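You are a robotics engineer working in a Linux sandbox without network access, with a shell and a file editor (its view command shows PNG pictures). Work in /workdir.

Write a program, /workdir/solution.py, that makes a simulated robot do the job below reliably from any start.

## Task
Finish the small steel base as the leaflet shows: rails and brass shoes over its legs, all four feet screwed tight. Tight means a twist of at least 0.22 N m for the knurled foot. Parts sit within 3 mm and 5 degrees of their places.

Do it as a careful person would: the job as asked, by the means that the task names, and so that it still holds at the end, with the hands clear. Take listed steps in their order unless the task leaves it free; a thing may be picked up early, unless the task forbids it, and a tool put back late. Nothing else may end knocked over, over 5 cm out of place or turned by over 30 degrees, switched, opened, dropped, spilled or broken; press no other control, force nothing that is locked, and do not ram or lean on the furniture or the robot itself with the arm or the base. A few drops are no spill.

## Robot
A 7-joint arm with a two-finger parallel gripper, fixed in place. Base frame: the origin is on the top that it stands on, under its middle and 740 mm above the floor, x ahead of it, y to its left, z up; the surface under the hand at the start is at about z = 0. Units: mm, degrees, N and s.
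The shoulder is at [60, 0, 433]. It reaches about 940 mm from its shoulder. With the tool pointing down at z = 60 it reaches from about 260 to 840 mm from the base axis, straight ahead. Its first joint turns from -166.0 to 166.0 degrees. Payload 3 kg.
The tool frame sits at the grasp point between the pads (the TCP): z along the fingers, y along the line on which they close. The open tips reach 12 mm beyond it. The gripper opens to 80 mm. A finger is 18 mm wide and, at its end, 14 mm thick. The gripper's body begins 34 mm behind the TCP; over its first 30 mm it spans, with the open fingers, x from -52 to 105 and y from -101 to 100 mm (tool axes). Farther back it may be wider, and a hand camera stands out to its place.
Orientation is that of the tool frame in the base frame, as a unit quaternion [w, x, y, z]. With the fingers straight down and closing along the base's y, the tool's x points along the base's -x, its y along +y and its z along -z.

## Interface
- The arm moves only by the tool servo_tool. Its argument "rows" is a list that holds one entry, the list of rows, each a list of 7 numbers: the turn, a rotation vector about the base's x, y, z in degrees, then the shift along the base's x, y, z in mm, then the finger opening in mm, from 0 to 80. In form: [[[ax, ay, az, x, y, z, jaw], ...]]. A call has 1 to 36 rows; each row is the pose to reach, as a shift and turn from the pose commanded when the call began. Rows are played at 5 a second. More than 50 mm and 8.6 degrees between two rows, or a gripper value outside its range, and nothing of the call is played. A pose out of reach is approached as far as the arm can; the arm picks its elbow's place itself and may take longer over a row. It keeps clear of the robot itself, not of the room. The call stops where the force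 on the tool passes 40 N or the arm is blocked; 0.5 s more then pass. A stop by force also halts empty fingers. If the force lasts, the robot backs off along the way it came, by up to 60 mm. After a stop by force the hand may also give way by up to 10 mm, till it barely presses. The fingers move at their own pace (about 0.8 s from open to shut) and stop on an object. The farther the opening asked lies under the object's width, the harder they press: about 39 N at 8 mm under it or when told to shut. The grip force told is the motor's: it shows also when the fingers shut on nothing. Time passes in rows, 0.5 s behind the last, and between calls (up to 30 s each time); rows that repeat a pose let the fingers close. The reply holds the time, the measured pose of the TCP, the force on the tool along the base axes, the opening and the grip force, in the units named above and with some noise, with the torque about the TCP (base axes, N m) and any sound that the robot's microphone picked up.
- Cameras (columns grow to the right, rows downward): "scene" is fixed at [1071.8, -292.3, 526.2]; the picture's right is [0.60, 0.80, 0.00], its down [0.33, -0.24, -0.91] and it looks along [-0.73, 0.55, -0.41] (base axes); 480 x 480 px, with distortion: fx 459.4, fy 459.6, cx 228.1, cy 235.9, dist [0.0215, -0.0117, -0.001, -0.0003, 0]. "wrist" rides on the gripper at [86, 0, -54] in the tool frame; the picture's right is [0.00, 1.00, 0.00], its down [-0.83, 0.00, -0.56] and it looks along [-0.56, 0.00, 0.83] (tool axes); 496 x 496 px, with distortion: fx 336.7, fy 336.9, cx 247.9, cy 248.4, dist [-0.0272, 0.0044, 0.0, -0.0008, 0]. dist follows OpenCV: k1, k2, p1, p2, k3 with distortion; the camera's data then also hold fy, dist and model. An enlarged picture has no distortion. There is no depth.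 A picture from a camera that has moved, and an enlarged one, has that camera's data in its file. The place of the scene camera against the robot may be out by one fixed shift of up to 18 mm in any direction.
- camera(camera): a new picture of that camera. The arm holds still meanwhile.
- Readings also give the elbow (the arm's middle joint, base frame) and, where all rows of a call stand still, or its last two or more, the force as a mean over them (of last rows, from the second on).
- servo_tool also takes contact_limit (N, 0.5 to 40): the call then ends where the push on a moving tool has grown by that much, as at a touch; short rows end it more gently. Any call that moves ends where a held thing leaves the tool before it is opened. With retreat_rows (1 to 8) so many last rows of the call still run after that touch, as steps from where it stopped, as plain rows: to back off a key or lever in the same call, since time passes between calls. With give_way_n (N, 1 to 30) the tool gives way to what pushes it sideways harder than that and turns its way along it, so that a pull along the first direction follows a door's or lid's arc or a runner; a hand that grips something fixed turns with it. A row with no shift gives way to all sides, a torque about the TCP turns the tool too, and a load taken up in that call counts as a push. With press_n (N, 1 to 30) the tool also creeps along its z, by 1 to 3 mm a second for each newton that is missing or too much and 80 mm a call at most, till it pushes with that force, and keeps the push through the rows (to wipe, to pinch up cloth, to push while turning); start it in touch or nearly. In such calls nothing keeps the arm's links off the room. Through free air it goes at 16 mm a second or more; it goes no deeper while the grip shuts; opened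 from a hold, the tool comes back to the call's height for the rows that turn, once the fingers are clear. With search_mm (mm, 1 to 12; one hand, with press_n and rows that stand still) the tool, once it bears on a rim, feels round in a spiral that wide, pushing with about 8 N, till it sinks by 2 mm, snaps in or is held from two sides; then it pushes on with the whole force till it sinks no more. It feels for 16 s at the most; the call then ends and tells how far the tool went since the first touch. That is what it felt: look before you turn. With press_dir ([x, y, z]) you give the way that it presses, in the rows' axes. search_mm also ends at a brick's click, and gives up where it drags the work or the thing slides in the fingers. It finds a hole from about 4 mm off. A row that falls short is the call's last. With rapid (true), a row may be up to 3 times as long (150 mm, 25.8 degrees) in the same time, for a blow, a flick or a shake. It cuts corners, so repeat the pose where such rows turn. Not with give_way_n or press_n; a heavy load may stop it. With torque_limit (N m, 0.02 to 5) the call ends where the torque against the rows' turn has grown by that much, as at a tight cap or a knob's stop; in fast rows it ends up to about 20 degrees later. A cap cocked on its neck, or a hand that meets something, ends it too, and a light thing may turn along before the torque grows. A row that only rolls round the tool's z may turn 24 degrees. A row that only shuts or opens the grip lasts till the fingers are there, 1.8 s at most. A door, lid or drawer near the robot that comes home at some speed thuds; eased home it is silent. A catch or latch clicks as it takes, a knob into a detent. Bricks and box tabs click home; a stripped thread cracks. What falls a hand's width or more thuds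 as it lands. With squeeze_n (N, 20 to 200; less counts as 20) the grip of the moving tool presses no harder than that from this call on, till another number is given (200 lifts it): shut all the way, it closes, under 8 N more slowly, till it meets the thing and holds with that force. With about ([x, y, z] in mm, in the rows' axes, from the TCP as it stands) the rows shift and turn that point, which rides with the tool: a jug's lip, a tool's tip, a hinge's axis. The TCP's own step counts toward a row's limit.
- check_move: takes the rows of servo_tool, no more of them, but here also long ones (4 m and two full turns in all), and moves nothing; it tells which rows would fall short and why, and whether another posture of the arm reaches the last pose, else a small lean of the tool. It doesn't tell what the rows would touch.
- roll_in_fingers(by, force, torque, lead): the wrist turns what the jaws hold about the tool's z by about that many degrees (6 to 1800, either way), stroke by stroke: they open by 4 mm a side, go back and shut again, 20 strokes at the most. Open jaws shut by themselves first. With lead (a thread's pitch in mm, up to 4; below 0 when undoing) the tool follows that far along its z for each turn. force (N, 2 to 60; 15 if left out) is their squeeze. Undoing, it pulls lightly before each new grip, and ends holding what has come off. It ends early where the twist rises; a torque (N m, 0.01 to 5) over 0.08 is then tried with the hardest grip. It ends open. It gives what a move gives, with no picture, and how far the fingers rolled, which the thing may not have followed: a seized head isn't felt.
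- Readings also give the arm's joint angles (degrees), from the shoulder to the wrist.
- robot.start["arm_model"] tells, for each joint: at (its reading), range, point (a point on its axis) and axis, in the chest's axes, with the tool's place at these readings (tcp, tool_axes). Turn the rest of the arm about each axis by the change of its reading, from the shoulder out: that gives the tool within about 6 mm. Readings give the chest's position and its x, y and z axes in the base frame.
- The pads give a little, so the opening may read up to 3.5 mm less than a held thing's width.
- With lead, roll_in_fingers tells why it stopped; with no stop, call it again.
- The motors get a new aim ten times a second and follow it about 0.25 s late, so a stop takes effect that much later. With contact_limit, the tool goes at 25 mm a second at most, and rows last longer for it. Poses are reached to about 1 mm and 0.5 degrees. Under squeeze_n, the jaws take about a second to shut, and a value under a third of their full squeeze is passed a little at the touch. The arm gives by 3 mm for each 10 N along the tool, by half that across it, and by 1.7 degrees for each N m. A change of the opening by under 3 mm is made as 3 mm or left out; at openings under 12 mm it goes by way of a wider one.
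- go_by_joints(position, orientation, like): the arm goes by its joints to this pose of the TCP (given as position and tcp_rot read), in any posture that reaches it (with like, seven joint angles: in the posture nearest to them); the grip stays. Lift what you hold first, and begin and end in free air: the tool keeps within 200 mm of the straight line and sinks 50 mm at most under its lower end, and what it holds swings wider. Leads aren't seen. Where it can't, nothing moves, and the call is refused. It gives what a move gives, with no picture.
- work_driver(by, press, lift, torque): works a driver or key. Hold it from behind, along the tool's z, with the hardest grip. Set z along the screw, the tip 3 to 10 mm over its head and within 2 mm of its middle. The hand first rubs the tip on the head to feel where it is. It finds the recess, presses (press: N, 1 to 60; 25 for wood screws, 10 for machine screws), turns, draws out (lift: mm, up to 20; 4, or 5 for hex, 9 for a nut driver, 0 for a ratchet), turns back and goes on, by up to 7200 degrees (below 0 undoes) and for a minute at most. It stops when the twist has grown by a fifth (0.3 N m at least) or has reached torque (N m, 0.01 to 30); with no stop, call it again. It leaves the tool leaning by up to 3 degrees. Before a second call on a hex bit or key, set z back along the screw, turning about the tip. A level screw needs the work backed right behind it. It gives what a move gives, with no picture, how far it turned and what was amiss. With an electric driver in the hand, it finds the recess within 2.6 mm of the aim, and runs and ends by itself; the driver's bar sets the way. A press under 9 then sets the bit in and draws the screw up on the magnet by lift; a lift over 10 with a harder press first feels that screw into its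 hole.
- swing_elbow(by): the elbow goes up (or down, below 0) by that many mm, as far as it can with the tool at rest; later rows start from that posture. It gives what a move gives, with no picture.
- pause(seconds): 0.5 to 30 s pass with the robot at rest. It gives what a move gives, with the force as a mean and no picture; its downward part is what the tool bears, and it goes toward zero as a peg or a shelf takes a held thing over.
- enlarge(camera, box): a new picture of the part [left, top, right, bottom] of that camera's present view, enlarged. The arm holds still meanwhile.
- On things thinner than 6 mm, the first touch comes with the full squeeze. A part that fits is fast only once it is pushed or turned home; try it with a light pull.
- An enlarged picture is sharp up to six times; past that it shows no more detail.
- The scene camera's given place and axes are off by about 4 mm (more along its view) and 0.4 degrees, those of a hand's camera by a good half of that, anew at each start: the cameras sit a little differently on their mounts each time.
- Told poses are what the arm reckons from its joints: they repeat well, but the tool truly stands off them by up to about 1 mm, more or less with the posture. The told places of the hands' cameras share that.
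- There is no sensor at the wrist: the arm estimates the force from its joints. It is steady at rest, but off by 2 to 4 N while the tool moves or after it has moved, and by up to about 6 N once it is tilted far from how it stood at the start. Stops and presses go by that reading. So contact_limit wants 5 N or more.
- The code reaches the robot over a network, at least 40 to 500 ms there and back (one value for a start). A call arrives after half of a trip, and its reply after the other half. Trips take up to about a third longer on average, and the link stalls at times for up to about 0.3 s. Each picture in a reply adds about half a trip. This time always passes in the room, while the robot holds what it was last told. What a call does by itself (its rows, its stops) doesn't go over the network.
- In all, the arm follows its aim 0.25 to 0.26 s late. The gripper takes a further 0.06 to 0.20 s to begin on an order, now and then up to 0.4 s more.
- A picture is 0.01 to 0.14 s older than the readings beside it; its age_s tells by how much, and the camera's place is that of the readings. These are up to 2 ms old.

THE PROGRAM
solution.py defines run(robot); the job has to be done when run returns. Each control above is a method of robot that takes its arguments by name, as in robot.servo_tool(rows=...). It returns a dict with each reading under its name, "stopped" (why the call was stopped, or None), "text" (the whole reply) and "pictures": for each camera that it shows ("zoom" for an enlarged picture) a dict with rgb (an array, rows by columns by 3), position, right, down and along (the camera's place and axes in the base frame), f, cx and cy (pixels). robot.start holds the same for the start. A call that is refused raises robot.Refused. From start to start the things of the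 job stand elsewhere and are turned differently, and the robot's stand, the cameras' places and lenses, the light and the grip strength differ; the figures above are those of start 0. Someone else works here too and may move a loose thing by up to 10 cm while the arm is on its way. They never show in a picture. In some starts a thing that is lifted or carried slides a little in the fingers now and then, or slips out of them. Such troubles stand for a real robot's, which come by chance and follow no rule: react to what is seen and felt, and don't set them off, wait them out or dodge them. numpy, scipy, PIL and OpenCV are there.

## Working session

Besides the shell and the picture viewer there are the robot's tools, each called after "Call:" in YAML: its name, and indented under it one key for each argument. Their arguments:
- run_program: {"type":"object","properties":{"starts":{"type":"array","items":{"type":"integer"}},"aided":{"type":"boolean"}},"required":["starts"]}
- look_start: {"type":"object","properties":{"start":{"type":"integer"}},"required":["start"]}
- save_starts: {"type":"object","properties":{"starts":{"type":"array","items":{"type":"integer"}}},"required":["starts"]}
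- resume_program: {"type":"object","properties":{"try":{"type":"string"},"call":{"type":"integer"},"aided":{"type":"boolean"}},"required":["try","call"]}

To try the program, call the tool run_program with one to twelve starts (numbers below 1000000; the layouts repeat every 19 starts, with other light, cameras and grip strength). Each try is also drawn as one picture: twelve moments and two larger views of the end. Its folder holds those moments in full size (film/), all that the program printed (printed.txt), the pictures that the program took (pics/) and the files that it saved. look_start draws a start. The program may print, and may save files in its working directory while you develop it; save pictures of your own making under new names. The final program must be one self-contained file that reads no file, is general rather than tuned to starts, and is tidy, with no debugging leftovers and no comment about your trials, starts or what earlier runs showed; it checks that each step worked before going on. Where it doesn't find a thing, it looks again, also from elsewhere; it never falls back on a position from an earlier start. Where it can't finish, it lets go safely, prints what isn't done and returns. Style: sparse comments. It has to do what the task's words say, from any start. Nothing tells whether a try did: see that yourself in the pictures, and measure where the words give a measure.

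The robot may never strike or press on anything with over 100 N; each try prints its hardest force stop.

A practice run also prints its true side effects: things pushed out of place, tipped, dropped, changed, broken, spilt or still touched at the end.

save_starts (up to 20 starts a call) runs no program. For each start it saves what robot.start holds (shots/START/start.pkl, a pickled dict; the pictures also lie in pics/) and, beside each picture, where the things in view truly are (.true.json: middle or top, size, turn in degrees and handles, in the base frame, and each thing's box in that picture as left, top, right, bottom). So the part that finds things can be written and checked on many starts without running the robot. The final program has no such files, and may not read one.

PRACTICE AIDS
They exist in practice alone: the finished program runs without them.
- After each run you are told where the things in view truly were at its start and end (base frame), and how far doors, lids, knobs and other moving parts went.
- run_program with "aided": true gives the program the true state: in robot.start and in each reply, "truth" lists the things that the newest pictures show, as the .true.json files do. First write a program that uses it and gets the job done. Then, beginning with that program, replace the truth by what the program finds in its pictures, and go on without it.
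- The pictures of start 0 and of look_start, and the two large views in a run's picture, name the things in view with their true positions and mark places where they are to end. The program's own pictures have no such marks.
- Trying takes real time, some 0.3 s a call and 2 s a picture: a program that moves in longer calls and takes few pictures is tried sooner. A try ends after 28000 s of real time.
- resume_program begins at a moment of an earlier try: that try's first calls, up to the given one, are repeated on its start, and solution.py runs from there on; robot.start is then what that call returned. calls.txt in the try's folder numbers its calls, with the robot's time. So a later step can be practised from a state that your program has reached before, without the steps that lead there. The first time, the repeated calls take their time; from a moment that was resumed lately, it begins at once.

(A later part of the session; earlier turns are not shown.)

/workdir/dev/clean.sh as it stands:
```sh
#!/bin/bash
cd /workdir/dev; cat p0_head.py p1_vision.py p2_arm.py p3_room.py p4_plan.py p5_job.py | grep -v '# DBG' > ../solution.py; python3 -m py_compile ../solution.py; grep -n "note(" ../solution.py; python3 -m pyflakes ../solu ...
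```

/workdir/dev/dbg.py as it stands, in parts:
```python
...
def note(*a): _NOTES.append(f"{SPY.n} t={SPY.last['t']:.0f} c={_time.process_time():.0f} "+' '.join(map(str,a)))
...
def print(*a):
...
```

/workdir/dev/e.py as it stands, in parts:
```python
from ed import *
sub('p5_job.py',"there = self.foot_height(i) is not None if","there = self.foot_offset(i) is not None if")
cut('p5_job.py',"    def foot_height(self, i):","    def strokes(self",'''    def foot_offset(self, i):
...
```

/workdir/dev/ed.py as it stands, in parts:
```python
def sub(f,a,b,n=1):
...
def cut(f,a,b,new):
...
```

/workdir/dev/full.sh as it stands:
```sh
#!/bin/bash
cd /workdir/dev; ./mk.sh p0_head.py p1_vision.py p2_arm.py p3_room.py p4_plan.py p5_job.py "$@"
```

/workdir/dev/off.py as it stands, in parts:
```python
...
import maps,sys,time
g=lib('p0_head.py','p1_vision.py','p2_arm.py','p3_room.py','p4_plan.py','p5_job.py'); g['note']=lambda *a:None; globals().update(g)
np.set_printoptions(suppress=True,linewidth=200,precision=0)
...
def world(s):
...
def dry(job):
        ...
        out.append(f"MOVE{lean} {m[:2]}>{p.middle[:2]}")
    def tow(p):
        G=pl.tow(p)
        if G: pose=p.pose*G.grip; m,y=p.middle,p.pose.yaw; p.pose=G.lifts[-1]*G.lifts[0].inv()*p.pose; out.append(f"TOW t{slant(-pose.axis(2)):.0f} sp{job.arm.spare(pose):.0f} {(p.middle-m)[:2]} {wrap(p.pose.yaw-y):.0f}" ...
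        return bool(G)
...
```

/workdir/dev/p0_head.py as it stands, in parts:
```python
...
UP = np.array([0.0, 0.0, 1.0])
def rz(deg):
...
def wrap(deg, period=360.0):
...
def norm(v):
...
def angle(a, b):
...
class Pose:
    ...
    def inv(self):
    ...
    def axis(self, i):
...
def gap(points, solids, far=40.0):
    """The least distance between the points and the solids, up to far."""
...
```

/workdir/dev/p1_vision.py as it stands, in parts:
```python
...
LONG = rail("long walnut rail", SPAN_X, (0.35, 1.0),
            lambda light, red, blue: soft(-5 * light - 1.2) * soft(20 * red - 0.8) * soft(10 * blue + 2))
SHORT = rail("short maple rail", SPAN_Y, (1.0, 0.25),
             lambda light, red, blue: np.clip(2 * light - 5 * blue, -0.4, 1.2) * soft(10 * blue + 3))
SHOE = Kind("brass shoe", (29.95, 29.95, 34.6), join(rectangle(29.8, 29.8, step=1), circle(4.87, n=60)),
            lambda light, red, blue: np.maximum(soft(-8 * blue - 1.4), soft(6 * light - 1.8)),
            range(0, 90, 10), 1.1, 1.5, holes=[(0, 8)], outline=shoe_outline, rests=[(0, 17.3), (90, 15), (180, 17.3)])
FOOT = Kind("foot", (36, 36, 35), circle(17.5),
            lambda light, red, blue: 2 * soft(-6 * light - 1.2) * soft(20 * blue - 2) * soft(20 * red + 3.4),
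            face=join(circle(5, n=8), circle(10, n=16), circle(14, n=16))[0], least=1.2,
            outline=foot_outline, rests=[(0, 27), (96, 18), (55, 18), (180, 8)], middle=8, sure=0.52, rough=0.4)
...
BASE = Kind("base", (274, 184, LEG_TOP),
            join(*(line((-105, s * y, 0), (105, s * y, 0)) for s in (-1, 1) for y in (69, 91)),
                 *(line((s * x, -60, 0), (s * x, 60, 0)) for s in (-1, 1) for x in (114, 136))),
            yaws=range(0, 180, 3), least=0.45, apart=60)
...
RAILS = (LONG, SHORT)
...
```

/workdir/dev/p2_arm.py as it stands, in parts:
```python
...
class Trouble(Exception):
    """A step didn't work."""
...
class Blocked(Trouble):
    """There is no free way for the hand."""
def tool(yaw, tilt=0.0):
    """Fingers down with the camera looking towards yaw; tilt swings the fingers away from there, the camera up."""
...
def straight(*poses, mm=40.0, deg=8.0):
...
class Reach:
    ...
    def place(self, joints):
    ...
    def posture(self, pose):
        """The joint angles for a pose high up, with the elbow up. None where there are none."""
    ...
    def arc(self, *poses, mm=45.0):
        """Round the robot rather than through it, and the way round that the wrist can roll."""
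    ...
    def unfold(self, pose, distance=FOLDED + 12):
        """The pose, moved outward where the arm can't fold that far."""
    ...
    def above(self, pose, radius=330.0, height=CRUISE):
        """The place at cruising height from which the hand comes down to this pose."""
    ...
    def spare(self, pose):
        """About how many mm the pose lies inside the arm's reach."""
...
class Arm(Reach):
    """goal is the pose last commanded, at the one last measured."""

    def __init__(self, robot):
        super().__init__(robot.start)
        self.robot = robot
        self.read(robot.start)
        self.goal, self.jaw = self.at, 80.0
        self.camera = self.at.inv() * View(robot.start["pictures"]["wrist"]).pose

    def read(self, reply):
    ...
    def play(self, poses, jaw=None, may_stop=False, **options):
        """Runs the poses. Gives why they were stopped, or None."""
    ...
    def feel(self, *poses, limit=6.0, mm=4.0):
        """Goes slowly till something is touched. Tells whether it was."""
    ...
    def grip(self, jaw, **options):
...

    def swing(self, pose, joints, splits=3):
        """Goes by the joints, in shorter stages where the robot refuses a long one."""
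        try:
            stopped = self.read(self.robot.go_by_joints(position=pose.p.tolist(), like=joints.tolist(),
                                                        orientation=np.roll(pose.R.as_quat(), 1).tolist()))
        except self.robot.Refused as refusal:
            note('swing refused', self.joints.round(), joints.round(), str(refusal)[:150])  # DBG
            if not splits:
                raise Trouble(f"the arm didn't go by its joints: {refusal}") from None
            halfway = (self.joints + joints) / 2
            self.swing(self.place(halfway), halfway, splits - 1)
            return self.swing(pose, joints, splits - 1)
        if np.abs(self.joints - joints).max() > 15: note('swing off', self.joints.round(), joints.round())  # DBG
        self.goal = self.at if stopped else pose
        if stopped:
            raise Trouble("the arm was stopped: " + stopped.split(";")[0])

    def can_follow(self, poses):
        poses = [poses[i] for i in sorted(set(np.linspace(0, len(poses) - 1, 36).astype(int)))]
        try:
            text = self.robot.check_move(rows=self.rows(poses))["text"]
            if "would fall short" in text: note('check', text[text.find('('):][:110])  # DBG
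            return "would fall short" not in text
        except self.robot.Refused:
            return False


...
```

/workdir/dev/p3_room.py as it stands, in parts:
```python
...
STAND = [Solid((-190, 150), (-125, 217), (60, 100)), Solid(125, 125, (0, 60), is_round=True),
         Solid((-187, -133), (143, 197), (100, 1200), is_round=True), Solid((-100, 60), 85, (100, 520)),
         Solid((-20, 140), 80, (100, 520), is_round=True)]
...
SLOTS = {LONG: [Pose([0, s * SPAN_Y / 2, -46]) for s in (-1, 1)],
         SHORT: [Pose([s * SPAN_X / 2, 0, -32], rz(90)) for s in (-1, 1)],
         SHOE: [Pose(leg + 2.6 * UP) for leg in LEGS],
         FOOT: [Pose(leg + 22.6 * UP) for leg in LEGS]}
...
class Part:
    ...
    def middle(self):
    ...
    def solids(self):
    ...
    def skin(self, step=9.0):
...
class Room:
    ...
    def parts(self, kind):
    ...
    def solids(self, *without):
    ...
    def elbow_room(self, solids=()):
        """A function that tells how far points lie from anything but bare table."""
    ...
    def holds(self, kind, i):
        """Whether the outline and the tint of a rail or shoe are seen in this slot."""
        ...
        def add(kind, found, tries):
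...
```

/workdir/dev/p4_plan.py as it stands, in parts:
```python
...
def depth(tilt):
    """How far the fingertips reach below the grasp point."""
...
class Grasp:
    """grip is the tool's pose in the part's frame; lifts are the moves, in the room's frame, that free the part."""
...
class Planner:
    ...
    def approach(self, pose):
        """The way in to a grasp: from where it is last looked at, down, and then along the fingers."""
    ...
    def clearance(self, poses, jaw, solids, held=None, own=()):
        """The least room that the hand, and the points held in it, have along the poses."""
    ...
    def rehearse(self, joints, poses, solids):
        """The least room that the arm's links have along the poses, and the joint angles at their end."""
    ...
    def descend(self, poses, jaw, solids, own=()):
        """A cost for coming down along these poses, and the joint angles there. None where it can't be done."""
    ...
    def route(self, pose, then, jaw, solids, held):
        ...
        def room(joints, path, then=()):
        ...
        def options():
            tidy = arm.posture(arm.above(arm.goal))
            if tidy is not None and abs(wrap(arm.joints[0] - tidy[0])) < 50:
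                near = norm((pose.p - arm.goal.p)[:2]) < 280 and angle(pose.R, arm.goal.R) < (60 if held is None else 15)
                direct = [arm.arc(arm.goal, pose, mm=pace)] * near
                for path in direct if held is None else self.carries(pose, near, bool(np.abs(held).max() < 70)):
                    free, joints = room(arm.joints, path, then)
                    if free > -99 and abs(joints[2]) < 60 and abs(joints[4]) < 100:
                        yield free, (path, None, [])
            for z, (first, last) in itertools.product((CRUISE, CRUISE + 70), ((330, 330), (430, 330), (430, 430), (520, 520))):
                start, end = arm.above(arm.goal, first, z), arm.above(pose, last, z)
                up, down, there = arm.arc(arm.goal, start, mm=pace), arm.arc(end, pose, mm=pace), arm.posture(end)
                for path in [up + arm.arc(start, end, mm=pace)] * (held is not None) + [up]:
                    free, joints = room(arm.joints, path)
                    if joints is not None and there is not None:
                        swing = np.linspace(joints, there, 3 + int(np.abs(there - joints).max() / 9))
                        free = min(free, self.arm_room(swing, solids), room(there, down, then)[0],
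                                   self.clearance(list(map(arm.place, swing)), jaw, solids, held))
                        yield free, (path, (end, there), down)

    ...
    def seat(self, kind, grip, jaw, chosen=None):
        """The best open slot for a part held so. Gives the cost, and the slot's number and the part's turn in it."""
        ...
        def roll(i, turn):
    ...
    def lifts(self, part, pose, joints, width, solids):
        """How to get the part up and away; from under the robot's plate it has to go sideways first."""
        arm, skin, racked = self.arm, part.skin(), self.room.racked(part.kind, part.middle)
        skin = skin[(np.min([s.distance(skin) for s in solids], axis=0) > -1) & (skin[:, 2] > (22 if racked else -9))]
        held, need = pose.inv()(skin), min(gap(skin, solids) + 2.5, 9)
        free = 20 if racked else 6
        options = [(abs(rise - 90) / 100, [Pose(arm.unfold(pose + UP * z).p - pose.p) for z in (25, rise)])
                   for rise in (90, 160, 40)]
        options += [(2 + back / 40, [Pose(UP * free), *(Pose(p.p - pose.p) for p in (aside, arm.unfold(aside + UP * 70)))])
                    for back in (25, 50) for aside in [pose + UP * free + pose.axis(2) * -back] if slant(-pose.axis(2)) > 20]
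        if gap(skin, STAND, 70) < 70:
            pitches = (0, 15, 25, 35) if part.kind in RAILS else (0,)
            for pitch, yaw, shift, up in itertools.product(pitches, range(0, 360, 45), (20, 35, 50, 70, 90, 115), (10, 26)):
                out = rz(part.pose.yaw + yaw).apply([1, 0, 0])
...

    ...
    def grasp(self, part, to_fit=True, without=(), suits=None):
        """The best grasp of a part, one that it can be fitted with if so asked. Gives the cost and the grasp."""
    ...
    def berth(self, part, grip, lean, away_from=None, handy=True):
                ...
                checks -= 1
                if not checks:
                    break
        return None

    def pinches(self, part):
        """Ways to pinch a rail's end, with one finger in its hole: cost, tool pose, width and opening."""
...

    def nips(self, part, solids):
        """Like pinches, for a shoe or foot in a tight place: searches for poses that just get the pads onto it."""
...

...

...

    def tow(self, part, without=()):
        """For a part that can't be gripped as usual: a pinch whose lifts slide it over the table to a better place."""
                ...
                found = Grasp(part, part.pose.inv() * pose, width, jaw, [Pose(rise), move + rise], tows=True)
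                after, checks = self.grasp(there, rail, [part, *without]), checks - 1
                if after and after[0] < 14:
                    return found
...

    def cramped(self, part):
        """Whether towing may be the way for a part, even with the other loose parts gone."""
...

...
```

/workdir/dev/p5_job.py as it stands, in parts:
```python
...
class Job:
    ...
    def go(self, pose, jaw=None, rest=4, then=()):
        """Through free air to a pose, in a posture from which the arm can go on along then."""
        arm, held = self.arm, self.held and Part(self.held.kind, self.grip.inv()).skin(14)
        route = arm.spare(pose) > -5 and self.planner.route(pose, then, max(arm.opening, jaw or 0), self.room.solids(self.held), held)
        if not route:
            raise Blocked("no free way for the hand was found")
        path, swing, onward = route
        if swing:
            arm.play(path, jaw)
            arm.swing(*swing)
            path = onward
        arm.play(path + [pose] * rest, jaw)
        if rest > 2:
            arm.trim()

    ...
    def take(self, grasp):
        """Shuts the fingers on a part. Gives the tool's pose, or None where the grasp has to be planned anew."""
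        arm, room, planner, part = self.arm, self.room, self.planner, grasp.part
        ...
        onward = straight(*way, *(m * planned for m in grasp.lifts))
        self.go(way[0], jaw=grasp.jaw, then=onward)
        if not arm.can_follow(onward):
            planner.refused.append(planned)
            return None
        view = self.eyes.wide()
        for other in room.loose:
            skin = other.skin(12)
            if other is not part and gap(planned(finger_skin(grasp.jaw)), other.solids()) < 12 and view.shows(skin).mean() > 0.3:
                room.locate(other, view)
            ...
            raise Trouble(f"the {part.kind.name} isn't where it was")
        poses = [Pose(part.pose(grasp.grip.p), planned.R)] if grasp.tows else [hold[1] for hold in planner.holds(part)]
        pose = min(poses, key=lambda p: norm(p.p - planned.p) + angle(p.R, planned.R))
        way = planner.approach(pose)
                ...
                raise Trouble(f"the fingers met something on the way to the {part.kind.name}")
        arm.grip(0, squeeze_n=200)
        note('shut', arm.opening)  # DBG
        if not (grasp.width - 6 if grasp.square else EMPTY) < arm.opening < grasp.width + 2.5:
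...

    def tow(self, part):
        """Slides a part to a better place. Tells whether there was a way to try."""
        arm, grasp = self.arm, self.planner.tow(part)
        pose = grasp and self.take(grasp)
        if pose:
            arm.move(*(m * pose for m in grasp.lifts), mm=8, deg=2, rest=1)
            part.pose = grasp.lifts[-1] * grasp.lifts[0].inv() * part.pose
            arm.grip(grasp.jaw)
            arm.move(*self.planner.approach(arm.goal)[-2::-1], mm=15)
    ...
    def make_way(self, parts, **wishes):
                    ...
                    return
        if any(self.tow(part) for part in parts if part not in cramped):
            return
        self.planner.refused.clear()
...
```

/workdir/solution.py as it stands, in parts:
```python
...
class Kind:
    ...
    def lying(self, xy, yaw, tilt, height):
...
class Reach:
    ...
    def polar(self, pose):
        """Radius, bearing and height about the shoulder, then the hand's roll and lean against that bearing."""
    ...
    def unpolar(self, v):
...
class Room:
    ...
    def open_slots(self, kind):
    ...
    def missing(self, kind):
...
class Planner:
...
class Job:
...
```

```bash
cd /workdir/dev; cat > mcr.py <<'E'
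# can a rail that was moved be got at?
from off import *
def case(s,k,j,first,shift,turn):
    job=world(s); room=job.room; K=RAILS[k]
    if K is SHORT: room.filled|={(LONG,0),(LONG,1)}; room.loose=[p for p in room.loose if p.kind is not LONG]
    ps=room.parts(K); p=ps[j]
    if first>=0: room.filled.add((K,first)); room.loose.remove(ps[1-j])
    p.pose=Pose(p.pose.p+np.r_[shift,0],rz(turn)*p.pose.R); job.early=0
    room.loose=[q for q in room.loose if q.kind in (K,SHOE,FOOT) or K is LONG]
    return job,p
def run_case(job,K):
    global SLOTS
    keep=dict(SLOTS); import off
    off.SLOTS={K:keep[K]}
    try: return dry(job)
    finally: off.SLOTS=keep
if __name__=='__main__':
  rng=np.random.default_rng(int(sys.argv[1]))
  for n in range(int(sys.argv[2])):
    while True:
        s=int(rng.integers(19)); a=(s,int(rng.integers(2)),int(rng.integers(2)),int(rng.integers(-1,2)),rz(rng.uniform(0,360)).apply([rng.uniform(40,100),0,0])[:2].round().tolist(),round(rng.uniform(-15,15)))
        try: job,p=case(*a)
        except IndexError: continue
        real=[q for q in job.room.solids(p) if q not in job.room.fixed[5:6]]
        if gap(p.skin(),real)>2 and job.room.base.inv()(p.skin())[:,1].min()>-430: break
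    t0=time.time(); info=f"xy {p.middle[:2]} yaw {p.pose.yaw:.0f} base {gap(p.skin(),Part(BASE,job.room.base).solids(),200):.0f}"
    print(a,info,'|',run_case(job,p.kind),f'{time.time()-t0:.0f}s',flush=True)
E
mkdir -p frozen; cp p*.py frozen/; (timeout 1500 python3 mcr.py 1 120 > mcr1.txt 2>&1 &) ; (timeout 1500 python3 mcr.py 2 120 > mcr2.txt 2>&1 &) ; sleep 240; cat mcr1.txt mcr2.txt | wc -l; grep -h "FAIL\|LOOP\|Error" mcr1.txt mcr2.txt | cut -c1-220; cat ed.py
```

```text
110
(13, 0, 1, 0, [85.0, -15.0], 9) xy [957. -51.] yaw 111 base 200 | FAIL no way was found to take the long walnut rail [array([957., -51.,   7])] 4s
(12, 0, 1, -1, [69.0, 49.0], 5) xy [782. 497.] yaw 120 base 200 | lo/t10 FAIL no way was found to take the long walnut rail [array([782., 497.,   7])] 6s
(15, 0, 0, 0, [18.0, 52.0], 0) xy [230. 402.] yaw 91 base 9 | FAIL no way was found to take the long walnut rail [array([230., 402.,   7])] 3s
(11, 1, 0, 1, [51.0, 36.0], -1) xy [653. 413.] yaw -97 base 81 | TOW t0 sp109 [-28 -12] 12 TOW t0 sp119 [-17  25] 0 TOW t0 sp122 [ 17 -25] 0 TOW t0 sp119 [-17  25] 0 TOW t0 sp122 [ 17 -25] 0 TOW t0 sp119 [-17  25] 0 TOW 
(0, 0, 0, -1, [22.0, -41.0], -13) xy [112. 293.] yaw 80 base 3 | lo/t10L FAIL no way was found to take the long walnut rail [array([112., 293.,   7])] 6s
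(18, 0, 1, 0, [49.0, 2.0], -9) xy [767. 481.] yaw -64 base 175 | FAIL no way was found to take the long walnut rail [array([767., 481.,   7])] 6s
(11, 1, 1, 1, [-84.0, -25.0], -3) xy [637. 388.] yaw 74 base 49 | TOW t10 sp121 [-7 29] 12 TOW t10 sp95 [-17 -25] 0 TOW t0 sp27 [17 25] 12 TOW t10 sp74 [-11 -28] -12 TOW t0 sp25 [ 2 30] 12 TOW t0 sp111 [ 18 -24] -12 TOW 
def sub(f,a,b,n=1):
    s=open('/workdir/dev/'+f).read(); assert s.count(a)>=1,(f,a); open('/workdir/dev/'+f,'w').write(s.replace(a,b) if n==0 else s.replace(a,b,n))
def cut(f,a,b,new):
    s=open('/workdir/dev/'+f).read(); i=s.index(a); j=s.index(b,i) if b else len(s); open('/workdir/dev/'+f,'w').write(s[:i]+new+s[j:])
```

```bash
cd /workdir/dev; python3 - <<'E'
from ed import *
sub('p2_arm.py',"""        self.goal, self.jaw = self.at, 80.0
""","""        self.goal, self.jaw, self.barred = self.at, 80.0, []
""")
sub('p2_arm.py','''"""goal is the pose last commanded, at the one last measured."""''','''"""goal is the pose last commanded, at the one last measured; barred are postures that the robot wouldn't go to."""''')
sub('p5_job.py',"""        arm, held = self.arm, self.held and Part(self.held.kind, self.grip.inv()).skin(14)
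        route = arm.spare(pose) > -5 and self.planner.route(pose, then, max(arm.opening, jaw or 0), self.room.solids(self.held), held)
        if not route:
            raise Blocked("no free way for the hand was found")
        path, swing, onward = route
        if swing:
            arm.play(path, jaw)
            arm.swing(*swing)
            path = onward
""","""        arm, held = self.arm, self.held and Part(self.held.kind, self.grip.inv()).skin(14)
        route = arm.spare(pose) > -5 and self.planner.route(pose, then, max(arm.opening, jaw or 0), self.room.solids(self.held), held)
        if not route:
            raise Blocked("no free way for the hand was found")
        path, swing, onward = route
        if swing:
            arm.play(path, jaw)
            if not arm.swing(*swing):
                return self.go(pose, jaw, rest, then)
            path = onward
""")
cut('p2_arm.py','    def swing(self','    def can_follow','''    def swing(self, pose, joints, splits=2):
        """Goes by the joints, in shorter stages where the robot refuses a long one. Tells whether it got there."""
        try:
            stopped = self.read(self.robot.go_by_joints(position=pose.p.tolist(), like=joints.tolist(),
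                                                        orientation=np.roll(pose.R.as_quat(), 1).tolist()))
        except self.robot.Refused as refusal:  # DBG
            note('swing refused', self.joints.round(), joints.round(), str(refusal)[:150])  # DBG
        except self.robot.Refused:
            halfway = (self.joints + joints) / 2
            if splits and self.swing(self.place(halfway), halfway, splits - 1) and self.swing(pose, joints, splits - 1):
                return True
            self.barred.append(joints)
            return False
        if np.abs(self.joints - joints).max() > 15: note('swing off', self.joints.round(), joints.round())  # DBG
        self.goal = self.at if stopped else pose
        if stopped:
            raise Trouble("the arm was stopped: " + stopped.split(";")[0])
        return True

''')
sub('p2_arm.py',"""        except self.robot.Refused as refusal:  # DBG
            note('swing refused', self.joints.round(), joints.round(), str(refusal)[:150])  # DBG
        except self.robot.Refused:
""","""        except self.robot.Refused:
            note('swing refused', self.joints.round(), joints.round())  # DBG
""")
sub('p2_arm.py',"splits=2","splits=3")
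sub('p4_plan.py',"""                for path in [up + arm.arc(start, end, mm=pace)] * (held is not None) + [up]:
                    free, joints = room(arm.joints, path)
                    if joints is not None and there is not None:
""","""                if there is None or any(np.abs(there - barred).max() < 4 for barred in arm.barred):
                    continue
                for path in [up + arm.arc(start, end, mm=pace)] * (held is not None) + [up]:
                    free, joints = room(arm.joints, path)
                    if joints is not None:
""")
sub('p5_job.py',"""        self.go(way[0], jaw=grasp.jaw, then=onward)
        if not arm.can_follow(onward):
            planner.refused.append(planned)
            return None
""","""        try:
            self.go(way[0], jaw=grasp.jaw, then=onward)
        except Blocked:
            onward = None
        if not (onward and arm.can_follow(onward)):
            planner.refused.append(planned)
            return None
""")
E
sleep 200; cat mcr1.txt mcr2.txt | wc -l; grep -h "FAIL\|LOOP\|Error" mcr1.txt mcr2.txt | sed 's/\(TOW[^T]*TOW[^T]*\)TOW.*/\1 .../' | cut -c1-200
```

```text
230
(13, 0, 1, 0, [85.0, -15.0], 9) xy [957. -51.] yaw 111 base 200 | FAIL no way was found to take the long walnut rail [array([957., -51.,   7])] 4s
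(12, 0, 1, -1, [69.0, 49.0], 5) xy [782. 497.] yaw 120 base 200 | lo/t10 FAIL no way was found to take the long walnut rail [array([782., 497.,   7])] 6s
(15, 0, 0, 0, [18.0, 52.0], 0) xy [230. 402.] yaw 91 base 9 | FAIL no way was found to take the long walnut rail [array([230., 402.,   7])] 3s
(11, 1, 0, 1, [51.0, 36.0], -1) xy [653. 413.] yaw -97 base 81 | TOW t0 sp109 [-28 -12] 12 TOW t0 sp119 [-17  25] 0  ...
(5, 0, 1, -1, [76.0, 48.0], 1) xy [909.  65.] yaw 95 base 200 | lo/t10 FAIL no way was found to take the long walnut rail [array([909.,  65.,   7])] 5s
(7, 0, 1, 1, [46.0, 51.0], -4) xy [768. 550.] yaw 129 base 200 | FAIL no way was found to take the long walnut rail [array([768., 550.,   7])] 5s
(11, 0, 0, 0, [36.0, 91.0], 9) xy [218. 362.] yaw 95 base 16 | FAIL no way was found to take the long walnut rail [array([218., 362.,   7])] 3s
(0, 0, 0, -1, [22.0, -41.0], -13) xy [112. 293.] yaw 80 base 3 | lo/t10L FAIL no way was found to take the long walnut rail [array([112., 293.,   7])] 6s
(18, 0, 1, 0, [49.0, 2.0], -9) xy [767. 481.] yaw -64 base 175 | FAIL no way was found to take the long walnut rail [array([767., 481.,   7])] 6s
(11, 1, 1, 1, [-84.0, -25.0], -3) xy [637. 388.] yaw 74 base 49 | TOW t10 sp121 [-7 29] 12 TOW t10 sp95 [-17 -25] 0  ...
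(13, 0, 0, -1, [-6.0, -46.0], 11) xy [ 719. -191.] yaw -63 base 3 | TOW t18 sp33 [-100  111] 12 lo/t10 FAIL no way was found to take the long walnut rail [array([ 719., -191.,    7])] 16s
(7, 0, 1, 1, [69.0, 24.0], 5) xy [791. 523.] yaw 138 base 200 | FAIL no way was found to take the long walnut rail [array([791., 523.,   7])] 5s
(4, 1, 0, 0, [14.0, 41.0], -5) xy [326.  -2.] yaw -95 base 6 | FAIL no way was found to take the short maple rail [array([326.,  -2.,   7])] 3s
(6, 0, 1, 1, [76.0, 22.0], 9) xy [876. 384.] yaw 144 base 200 | FAIL no way was found to take the long walnut rail [array([876., 384.,   7])] 5s
(0, 0, 0, 0, [49.0, -63.0], 3) xy [139. 271.] yaw 96 base 3 | FAIL no way was found to take the long walnut rail [array([139., 271.,   7])] 3s
(13, 0, 1, -1, [50.0, -12.0], -8) xy [922. -48.] yaw 94 base 200 | lo/t30 FAIL no way was found to take the long walnut rail [array([922., -48.,   7])] 5s
(6, 0, 1, 0, [57.0, -5.0], -9) xy [857. 357.] yaw 126 base 179 | FAIL no way was found to take the long walnut rail [array([857., 357.,   7])] 5s
(13, 1, 0, -1, [23.0, -70.0], -12) xy [ 313. -332.] yaw -99 base 11 | sh/t10 FAIL no way was found to take the short maple rail [array([ 313., -332.,    7])] [24s] 28s
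(12, 0, 1, 1, [40.0, 57.0], -2) xy [753. 505.] yaw 113 base 175 | FAIL no way was found to take the long walnut rail [array([753., 505.,   7])] 5s
```

```bash
cd /workdir/dev; cat > whyr.py <<'E'
from mcr import *
import collections
def why(a):
    job,part=case(*a); room=job.room; pl=job.planner; arm=job.arm
    C=collections.Counter(); solids=room.solids(part); best=-99; ok=[]
    for c,pose,w,fits in pl.holds(part):
        way=pl.approach(pose)
        if min(map(arm.spare,way))<0: C['reach']+=1; continue
        if pl.clearance([pose],part.kind.size[1],solids)<4: C['shut']+=1; continue
        r=pl.clearance(way[::-1],w+5,solids,own=part.solids()); best=max(best,r)
        if r<4.5: C['hand']+=1; continue
        top=arm.above(way[0]); down=arm.arc(top,way[0])
        if pl.clearance(down,w+5,solids)<4.5: C['arc']+=1; continue
        l,q=pl.rehearse(arm.posture(top),down+straight(*way),solids)
        if l<4.5: C['trace' if q is None else 'links']+=1; continue
        if not pl.lifts(part,pose,q,w,solids): C['lift']+=1; continue
        if not fits: C['reloc']+=1; continue
        if not pl.seat(part.kind,part.pose.inv()*pose,w+10): C['seat']+=1; continue
        C['ok']+=1
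    D=collections.Counter()
    for c,pose,w,jaw in pl.pinches(part):
        way=pl.approach(pose)
        if min(map(arm.spare,way))<0: D['reach']+=1; continue
        if pl.clearance([pose],jaw,solids)<4.5: D['shut']+=1; continue
        if pl.clearance(way,jaw,solids)<4.5: D['way']+=1; continue
        top=arm.above(way[0]); down=arm.arc(top,way[0])
        if pl.clearance(down,jaw,solids)<4.5: D['arc']+=1; continue
        l,q=pl.rehearse(arm.posture(top),down+straight(*way),solids)
        if l<4.5: D['trace' if q is None else 'links']+=1; continue
        D['ok']+=1
    print(a,part.middle,round(part.pose.yaw),dict(C),'| pinch',dict(D))
CASES=[(11,0,0,0,[37,54],-2),(11, 1, 0, 1, [51.0, 36.0], -1),(11, 1, 1, 1, [-84.0, -25.0], -3),(15, 0, 0, 0, [18.0, 52.0], 0),(11, 0, 0, 0, [36.0, 91.0], 9),(0, 0, 0, -1, [22.0, -41.0], -13),(13, 0, 0, -1, [-6.0, -46.0], 11),(4, 1, 0, 0, [14.0, 41.0], -5),(0, 0, 0, 0, [49.0, -63.0], 3),(13, 1, 0, -1, [23.0, -70.0], -12)]
if __name__=='__main__':
    for a in CASES: why(a)
E
python3 whyr.py;  grep -h "FAIL\|LOOP\|Error" mcr1.txt mcr2.txt | wc -l
```

```text
(11, 0, 0, 0, [37, 54], -2) [219. 325.   7.] 84 {'shut': 330, 'reach': 64, 'hand': 2} | pinch {'shut': 36}
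(11, 1, 0, 1, [51.0, 36.0], -1) [653. 413.   7.] -97 {'shut': 61, 'reach': 155} | pinch {'shut': 10, 'ok': 10, 'reach': 11, 'links': 5}
(11, 1, 1, 1, [-84.0, -25.0], -3) [637. 388.   7.] 74 {'reach': 144, 'shut': 72} | pinch {'reach': 10, 'ok': 6, 'links': 4, 'way': 1, 'shut': 15}
(15, 0, 0, 0, [18.0, 52.0], 0) [230. 402.   7.] 91 {'shut': 266, 'reach': 130} | pinch {'shut': 36}
(11, 0, 0, 0, [36.0, 91.0], 9) [218. 362.   7.] 95 {'reach': 198, 'shut': 198} | pinch {'shut': 36}
(0, 0, 0, -1, [22.0, -41.0], -13) [112. 293.   7.] 80 {'shut': 396} | pinch {'shut': 36}
(13, 0, 0, -1, [-6.0, -46.0], 11) [ 719. -191.    7.] -63 {'shut': 312, 'reach': 52, 'links': 1, 'lift': 30, 'hand': 1} | pinch {'reach': 24, 'shut': 12}
(4, 1, 0, 0, [14.0, 41.0], -5) [326.  -2.   7.] -95 {'shut': 216} | pinch {'shut': 28, 'trace': 7, 'way': 1}
(0, 0, 0, 0, [49.0, -63.0], 3) [139. 271.   7.] 96 {'shut': 292, 'reach': 104} | pinch {'shut': 34, 'trace': 2}
(13, 1, 0, -1, [23.0, -70.0], -12) [ 313. -332.    7.] -99 {'lift': 69, 'shut': 139, 'hand': 8} | pinch {'shut': 18, 'reach': 18}
21
```

```bash
cd /workdir/dev; cat offall.sh; python3 - <<'E'
from ed import *
sub('p4_plan.py',"""                after, checks = self.grasp(there, rail, [part, *without]), checks - 1
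""","""                after = self.grasp(there, rail, [part, *without])
                checks -= 1 if after or not rail else 0.2
""")
sub('p4_plan.py',"""                break
            if not checks:
                break
        return fallback and fallback[1]""","""                break
            if checks <= 0:
                break
        return fallback and fallback[1]""")
E
cat > rc.py <<'E'
from whyr import *
for a in CASES[1:3]+CASES[6:]:
    job,p=case(*a); t0=time.time(); print(a,run_case(job,p.kind)[:260],round(time.time()-t0),flush=True)
E
python3 rc.py; cat o1.txt o2.txt > off_before2.txt; cut -c1-50 off_before2.txt | wc -l
```

```text
#!/bin/bash
cd /workdir/dev; export OMP_NUM_THREADS=1 OPENBLAS_NUM_THREADS=1; (python3 off.py 0 1 2 3 4 5 6 7 8 > o1.txt & python3 off.py 9 10 11 12 13 14 15 16 17 18 > o2.txt; wait); cat o1.txt o2.txt | cut -c1-330
(11, 1, 0, 1, [51.0, 36.0], -1) TOW t0 sp109 [ 12 -28] 0 sh/t10 9
(11, 1, 1, 1, [-84.0, -25.0], -3) TOW t10 sp16 [ 21 -22] 0 sh/t10 5
(13, 0, 0, -1, [-6.0, -46.0], 11) TOW t18 sp33 [-100  111] 12 lo/t10 FAIL no way was found to take the long walnut rail [array([ 719., -191.,    7])] 17
(4, 1, 0, 0, [14.0, 41.0], -5) FAIL no way was found to take the short maple rail [array([326.,  -2.,   7])] 2
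(0, 0, 0, 0, [49.0, -63.0], 3) FAIL no way was found to take the long walnut rail [array([139., 271.,   7])] 3
(13, 1, 0, -1, [23.0, -70.0], -12) sh/t10 FAIL no way was found to take the short maple rail [array([ 313., -332.,    7])] [23s] 27
19
```

```bash
cd /workdir/dev; python3 - <<'E'
from ed import *
sub('p4_plan.py','''"""How to get the part up and away; from under the robot's plate it has to go sideways first."""''','''"""How to get the part up and away; from under the robot's plate or the base's rails it has to go sideways first."""''')
sub('p4_plan.py',"""        if gap(skin, STAND, 70) < 70:
            pitches""","""        if part.kind in RAILS and gap(skin, Part(BASE, self.room.base).solids()) < 25:
            options += [(4 + shift / 15, [Pose(UP * free), Pose(out + UP * free), Pose(arm.unfold(pose + out + UP * 90).p - pose.p)])
                        for shift in (18, -18, 32, -32) for out in [part.pose.axis(1) * shift]]
        if gap(skin, STAND, 70) < 70:
            pitches""")
E
python3 rc.py
```

```text
(11, 1, 0, 1, [51.0, 36.0], -1) TOW t0 sp109 [ 12 -28] 0 sh/t10 8
(11, 1, 1, 1, [-84.0, -25.0], -3) TOW t10 sp16 [ 21 -22] 0 sh/t10 5
(13, 0, 0, -1, [-6.0, -46.0], 11) lo/t10L MOVE0 [ 719 -191]>[ 769 -141] lo/t10 TOW t18 sp33 [-105   34] -12 lo/t10 5
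(4, 1, 0, 0, [14.0, 41.0], -5) FAIL no way was found to take the short maple rail [array([326.,  -2.,   7])] 2
(0, 0, 0, 0, [49.0, -63.0], 3) FAIL no way was found to take the long walnut rail [array([139., 271.,   7])] 3
(13, 1, 0, -1, [23.0, -70.0], -12) sh/t10 sh/t10L 1
```

```bash
cd /workdir/dev; cat > hk.py <<'E'
from whyr import *
for a in [CASES[i] for i in (0,3,4,5,7,8)]:
    job,part=case(*a); pl=job.planner; arm=job.arm; room=job.room
    if a[3]<0: room.loose.remove([p for p in room.parts(part.kind) if p is not part][0]); room.filled.add((LONG,1))
    solids=room.solids(part); ok=[]; t0=time.time(); C=collections.Counter()
    for end,yaw,tilt,jaw,side in itertools.product((1,-1),range(0,360,15),(0,12,-12,24,-24,36,-36),(27,50,78),(1,-1)):
        hole=part.pose([end*(part.kind.size[0]/2-28),0,0]); R=tool(yaw,tilt)
        pose=Pose(hole+R.apply([0,side*(jaw/2+7),0])+UP*(depth(tilt)-9.5),R)
        if gap(pose(np.array([[0,-side*(jaw/2+7),10.]])),part.solids())<12: continue
        way=pl.approach(pose)
        if min(map(arm.spare,way))<0: C['reach']+=1; continue
        if pl.clearance([pose],jaw,solids)<4.5: C['shut']+=1; continue
        f=pl.descend(way,jaw,solids)
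        if f: ok.append((round(f[0]),hole[:2].round().tolist(),yaw,tilt,jaw))
        else: C['desc']+=1
    print(a,part.middle,len(ok),dict(C),sorted(ok)[:3],{tuple(o[1]) for o in ok},round(time.time()-t0),flush=True)
E
python3 hk.py
```

```text
(11, 0, 0, 0, [37, 54], -2) [219. 325.   7.] 0 {} [] set() 0
(15, 0, 0, 0, [18.0, 52.0], 0) [230. 402.   7.] 0 {} [] set() 0
(11, 0, 0, 0, [36.0, 91.0], 9) [218. 362.   7.] 0 {} [] set() 0
(0, 0, 0, -1, [22.0, -41.0], -13) [112. 293.   7.] 0 {} [] set() 0
(4, 1, 0, 0, [14.0, 41.0], -5) [326.  -2.   7.] 0 {} [] set() 0
(0, 0, 0, 0, [49.0, -63.0], 3) [139. 271.   7.] 0 {} [] set() 0
```

```bash
cd /workdir/dev; sed -i 's/\[\[0,-side\*(jaw/[[0,side*(jaw/' hk.py; python3 hk.py
```

```text
(11, 0, 0, 0, [37, 54], -2) [219. 325.   7.] 18 {'shut': 1185, 'desc': 16, 'reach': 245} [(0, [206.0, 201.0], 0, 36, 78), (0, [206.0, 201.0], 45, 24, 78), (0, [206.0, 201.0], 210, -12, 50)] {(232.0, 449.0), (206.0, 201.0)} 2
(15, 0, 0, 0, [18.0, 52.0], 0) [230. 402.   7.] 1 {'shut': 1192, 'reach': 239, 'desc': 4} [(22, [232.0, 277.0], 180, 24, 50)] {(232.0, 277.0)} 2
(11, 0, 0, 0, [36.0, 91.0], 9) [218. 362.   7.] 16 {'shut': 1174, 'desc': 16, 'reach': 254} [(3, [207.0, 487.0], 105, 12, 27), (3, [207.0, 487.0], 120, 12, 78), (3, [207.0, 487.0], 135, 0, 78)] {(229.0, 237.0), (207.0, 487.0)} 2
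(0, 0, 0, -1, [22.0, -41.0], -13) [112. 293.   7.] 7 {'shut': 1213, 'desc': 19, 'reach': 221} [(12, [134.0, 416.0], 45, -12, 78), (13, [134.0, 416.0], 60, -12, 78), (13, [134.0, 416.0], 75, -12, 50)] {(134.0, 416.0)} 3
(4, 1, 0, 0, [14.0, 41.0], -5) [326.  -2.   7.] 32 {'shut': 1197, 'desc': 28, 'reach': 203} [(3, [319.0, -82.0], 270, 36, 27), (3, [319.0, -82.0], 270, 36, 50), (3, [319.0, -82.0], 270, 36, 78)] {(333.0, 78.0), (319.0, -82.0)} 3
(0, 0, 0, 0, [49.0, -63.0], 3) [139. 271.   7.] 34 {'shut': 1117, 'desc': 35, 'reach': 278} [(0, [126.0, 395.0], 45, 0, 78), (0, [126.0, 395.0], 60, 0, 50), (0, [126.0, 395.0], 60, 0, 78)] {(126.0, 395.0)} 4
```

```bash
cd /workdir/dev; python3 - <<'E'
from ed import *
sub('p4_plan.py','''    def nips(self, part, solids):''','''    def hooks(self, part):
        """Like pinches, with the fingers left open: one stands in a hole, the other beside the rail."""
        for end, yaw, tilt in itertools.product((1, -1), range(0, 360, 15), (0, 12, -12, 24, -24, 36, -36)):
            hole, (t, askew) = part.pose * Pose([end * (part.kind.size[0] / 2 - 28), 0, 0], rz(yaw)), np.radians([tilt, wrap(yaw, 90)])
            bulk = (18 * np.cos(t) + 9 * abs(np.tan(t))) * np.cos(askew) + 14 * abs(np.sin(askew))
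            for jaw, side in itertools.product((36, 58, 80), (1, -1)):
                if bulk < 24.5 and gap(hole([[0, side * (jaw + 14), -5]]), part.solids()) > 14:
                    yield bulk, hole * Pose([7 * np.sin(t), side * (jaw / 2 + 7), depth(tilt) - 9], tool(0, tilt)), 0, jaw

    def nips(self, part, solids):''')
cut('p4_plan.py','    def tow(self, part, without=()):','    def cramped(','''    def slides(self, part, hooked):
        """Moves over the table: cost, move, and for a hooked rail the hole by which it is drawn like a trailer."""
        rail, span = part.kind in RAILS, part.kind.size[0] - 56
        for length, way in itertools.product((30, 55, 80, 110, 150), range(0, 360, 30 if rail else 10)):
            shift = rz(part.pose.yaw + way).apply([length, 0, 0])
            for turn in () if hooked else (0, 12, -12, 25, -25, 45, -45) if rail else (0,):
                yield length / 40 + abs(turn) / 12, Pose(part.middle + shift, rz(turn)) * Pose(-part.middle), None
            for end in (1, -1) * hooked:
                hole, off = part.pose([end * span / 2, 0, 0]), wrap(way + 90 - 90 * end)
                turn = off - np.degrees(2 * np.arctan(np.tan(np.radians(off / 2)) * np.exp(-length / span)))
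                if abs(off) <= 120:
                    yield length / 40, Pose(hole + shift, rz(turn)) * Pose(-hole), hole

    def tow(self, part, without=(), hooked=False):
        """For a part that can't be gripped as usual: a pinch whose lifts slide it over the table to a better place."""
        arm, solids, skin, rail = self.arm, self.room.solids(part, *without), part.skin(15), part.kind in RAILS
        bare, need = self.room.elbow_room(), -3 if hooked else min(gap(skin, solids) - 1, 8)
        pinches = [(cost + found[0], pose, width, jaw, found[1])
                   for cost, pose, width, jaw in (self.hooks(part) if hooked else self.pinches(part) if rail else self.nips(part, solids))
                   if not any(norm(pose.p - p.p) < 12 and angle(pose.R, p.R) < 4 for p in self.refused)
                   for found in [self.descend(self.approach(pose), jaw, solids)] if found]
        pinches.sort(key=lambda p: p[0])

        def worth(there):
            radius = norm((there.middle - arm.shoulder)[:2])
            return max(radius - 700, 420 - radius, 0) / 4 + max(110 - gap(there.skin(30), solids, 110), 0) / 8

        options = []
        for cost, move, hole in self.slides(part, hooked):
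            there = Part(part.kind, move * part.pose)
            if worth(there) < worth(part) + 3 + 12 * hooked and bare(move(skin)).min() >= min(bare(skin).min(), 15):
                options.append((worth(there) + cost, move, there, hole))
        fallback, checks, least = None, 8, 6 if rail else 4
        for _, move, there, hole in sorted(options, key=lambda o: o[0]):
            for _, pose, width, jaw, joints in [p for p in pinches if norm(p[1].p - hole) < 70][:16] if hooked else pinches[:6]:
                path = straight(pose, move * pose, mm=20 if rail else 10, deg=4)
                if (min(gap((p * pose.inv())(skin), solids) for p in path) < need
                        or self.clearance(path + self.approach(path[-1]), jaw, solids) < least
                        or self.rehearse(joints, path + self.approach(path[-1])[::-1], solids)[0] < least):
                    continue
                rise = UP * (0 if hooked else 2.5 if rail else 0.8)
                found = Grasp(part, part.pose.inv() * pose, width, jaw, [Pose(rise), move + rise], tows=True)
                after = self.grasp(there, rail, [part, *without])
                checks -= 1 if after or not rail else 0.2
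                if after and after[0] < 14:
                    return found
                fallback = max(fallback or (-999,), (-after[0] if after else -worth(there) - 100, found), key=lambda f: f[0])
                break
            if checks <= 0:
                break
        return fallback and fallback[1]

''')
sub('p5_job.py','''    def tow(self, part):
        """Slides a part to a better place. Tells whether there was a way to try."""
        arm, grasp = self.arm, self.planner.tow(part)
        pose = grasp and self.take(grasp)
        if pose:
            arm.move(*(m * pose for m in grasp.lifts), mm=8, deg=2, rest=1)
            part.pose = grasp.lifts[-1] * grasp.lifts[0].inv() * part.pose
''','''    def tow(self, part, hooked=False):
        """Slides a part to a better place. Tells whether there was a way to try."""
        arm, grasp = self.arm, self.planner.tow(part, hooked=hooked)
        pose = grasp and self.take(grasp)
        if pose:
            arm.feel(*(m * pose for m in grasp.lifts), limit=14, mm=8)
            part.pose = arm.goal * (grasp.lifts[0] * pose).inv() * part.pose
''')
sub('p5_job.py','''        arm.grip(0, squeeze_n=200)
        note('shut\'''','''        if not grasp.width:
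            return pose
        arm.grip(0, squeeze_n=200)
        note('shut\'''')
sub('p5_job.py','''        poses = [Pose(part.pose(grasp.grip.p), planned.R)] if grasp.tows else [hold[1] for hold in planner.holds(part)]
''','''        kept = part.pose * grasp.grip
        poses = [kept if part.kind in RAILS else Pose(kept.p, planned.R)] if grasp.tows else [h[1] for h in planner.holds(part)]
''')
sub('p5_job.py','''        if any(self.tow(part) for part in parts if part not in cramped):
''','''        if any(self.tow(part, part.kind in RAILS) for part in parts if part.kind in RAILS or part not in cramped):
''')
sub('p5_job.py','''"""Shuts the fingers on a part. Gives''','''"""Shuts the fingers on a part, or hooks it. Gives''')
sub('off.py','''    def tow(p):
        G=pl.tow(p)''','''    def tow(p,hooked=False):
        G=pl.tow(p,hooked=hooked)''')
sub('off.py','''f"TOW t''','''f"{'HOOK' if hooked else 'TOW'} t''')
E
cat > rc.py <<'E'
from whyr import *
for a in [CASES[int(i)] for i in sys.argv[1:]]:
    job,p=case(*a); t0=time.time(); print(a,p.middle[:2],run_case(job,p.kind)[:330],round(time.time()-t0),flush=True)
E
export OMP_NUM_THREADS=1; (timeout 500 python3 rc.py 0 3 4 & timeout 500 python3 rc.py 5 7 8; wait)
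```

```text
(11, 0, 0, 0, [37, 54], -2) [219. 325.] HOOK t24 sp167 [-80  28] 32 lo/t10 11
(15, 0, 0, 0, [18.0, 52.0], 0) [230. 402.] FAIL no way was found to take the long walnut rail [array([230., 402.,   7])] 4
(11, 0, 0, 0, [36.0, 91.0], 9) [218. 362.] HOOK t12 sp242 [-42   3] 18 lo/t10 8
(0, 0, 0, -1, [22.0, -41.0], -13) [112. 293.] lo/t10L HOOK t12 sp233 [-20  33] 10 [103s] lo/t10L [31s] 137
(4, 1, 0, 0, [14.0, 41.0], -5) [326.  -2.] HOOK t24 sp63 [ -10 -110] 0 [18s] sh/t10L seat9 19
(0, 0, 0, 0, [49.0, -63.0], 3) [139. 271.] HOOK t0 sp88 [-86  78] 25 lo/t30L 9
```

```bash
cd /workdir/dev; cat mk.sh; cat > hkt.py <<'E'


# PRACTICE ONLY: exercises the hook and the refused swing
_adv=Job.advance; _tow=Planner.tow
def _jam(pl,part):
    solids,skin=pl.room.solids(part),part.skin(15); base=Part(BASE,pl.room.base).solids()
    hs=sorted([(c+f[0],p,j,f[1]) for c,p,w,j in pl.hooks(part) for f in [pl.descend(pl.approach(p),j,solids)] if f],key=lambda h:h[0])
    opts=[(gap(m(skin),base,200),m,h) for c,m,h in pl.slides(part,True)]
    for g_,m,h in sorted([o for o in opts if 2<o[0]<30 and gap(o[1](skin),solids)>2],key=lambda o:o[0]):
        there=Part(part.kind,m*part.pose)
        for _,pose,jaw,joints in [p for p in hs if norm(p[1].p-h)<70]:
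            path=straight(pose,m*pose,mm=20,deg=4); full=path+pl.approach(path[-1])[::-1]
            if pl.clearance(full[::-1],jaw,solids)<6 or min(gap((p*pose.inv())(skin),solids) for p in path)<1 or pl.rehearse(joints,full,solids)[0]<6: continue
            if pl.grasp(there,True,[part]): break
            note('JAM to',there.middle,there.pose.yaw,g_)
            return Grasp(part,part.pose.inv()*pose,0,jaw,[Pose([0,0,0]),m],tows=True)
def advance(self,kind):
    room=self.room; done=self.__dict__.setdefault('hk',set())
    if kind is SHOE:
        if abs(room.base.p[0]-400)<15 and abs(room.base.p[1]-375)<15:
            note('SWING TEST'); sh=Part(SHOE,SHOE.lying([448,39],136,90,15)); T=self.arm.unpolar(np.r_[504,28,235,152,0,0,0.]); self.go(T,jaw=80)
            for tilt in (49,56):
                planned=Pose([448,41,17],tool(6+130,tilt)); way=self.planner.approach(planned)
                try: self.go(way[0]+UP*25,jaw=44); note('got there',self.arm.joints,len(self.arm.barred))
                except Trouble as e: note('swing test',e,len(self.arm.barred))
                self.go(T,jaw=80)
        raise _Abort
    key=(kind,len(room.open_slots(kind)))
    if key not in done and room.parts(kind) and room.missing(kind)<=0 and (room.filled or not self.early or not any(map(self.planner.shut_in,room.loose))):
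        done.add(key); part=room.parts(kind)[0]
        jam=key[1]==1 and _jam(self.planner,part)
        G=jam or self.planner.tow(part,hooked=True)
        if G:
            want=G.lifts[-1]*part.pose; note('HOOKTEST',kind.name,part.middle,round(part.pose.yaw),'->',want(kind.middle),round(want.yaw),'jam' if jam else '')
            self.planner.tow=lambda *a,**k:G
            try: self.tow(part,True)
            finally: del self.planner.tow
            note('HOOKED',[(p.middle,round(p.pose.yaw)) for p in room.parts(kind)])
            return
    return _adv(self,kind)
Job.advance=advance
E
./full.sh; cat hkt.py >> ../solution.py; python3 -m py_compile ../solution.py; python3 - <<'E'
from c218 import *
job=world(9); arm=job.arm
print(arm.polar(Pose([448,41,17],tool(136,49))))
E
```

```text
#!/bin/bash
cd /workdir/dev; cat "$@" dbg.py > ../solution.py; python3 -m py_compile ../solution.py
[390.   6.  17. 130.  -1.  -1.   0.]
```

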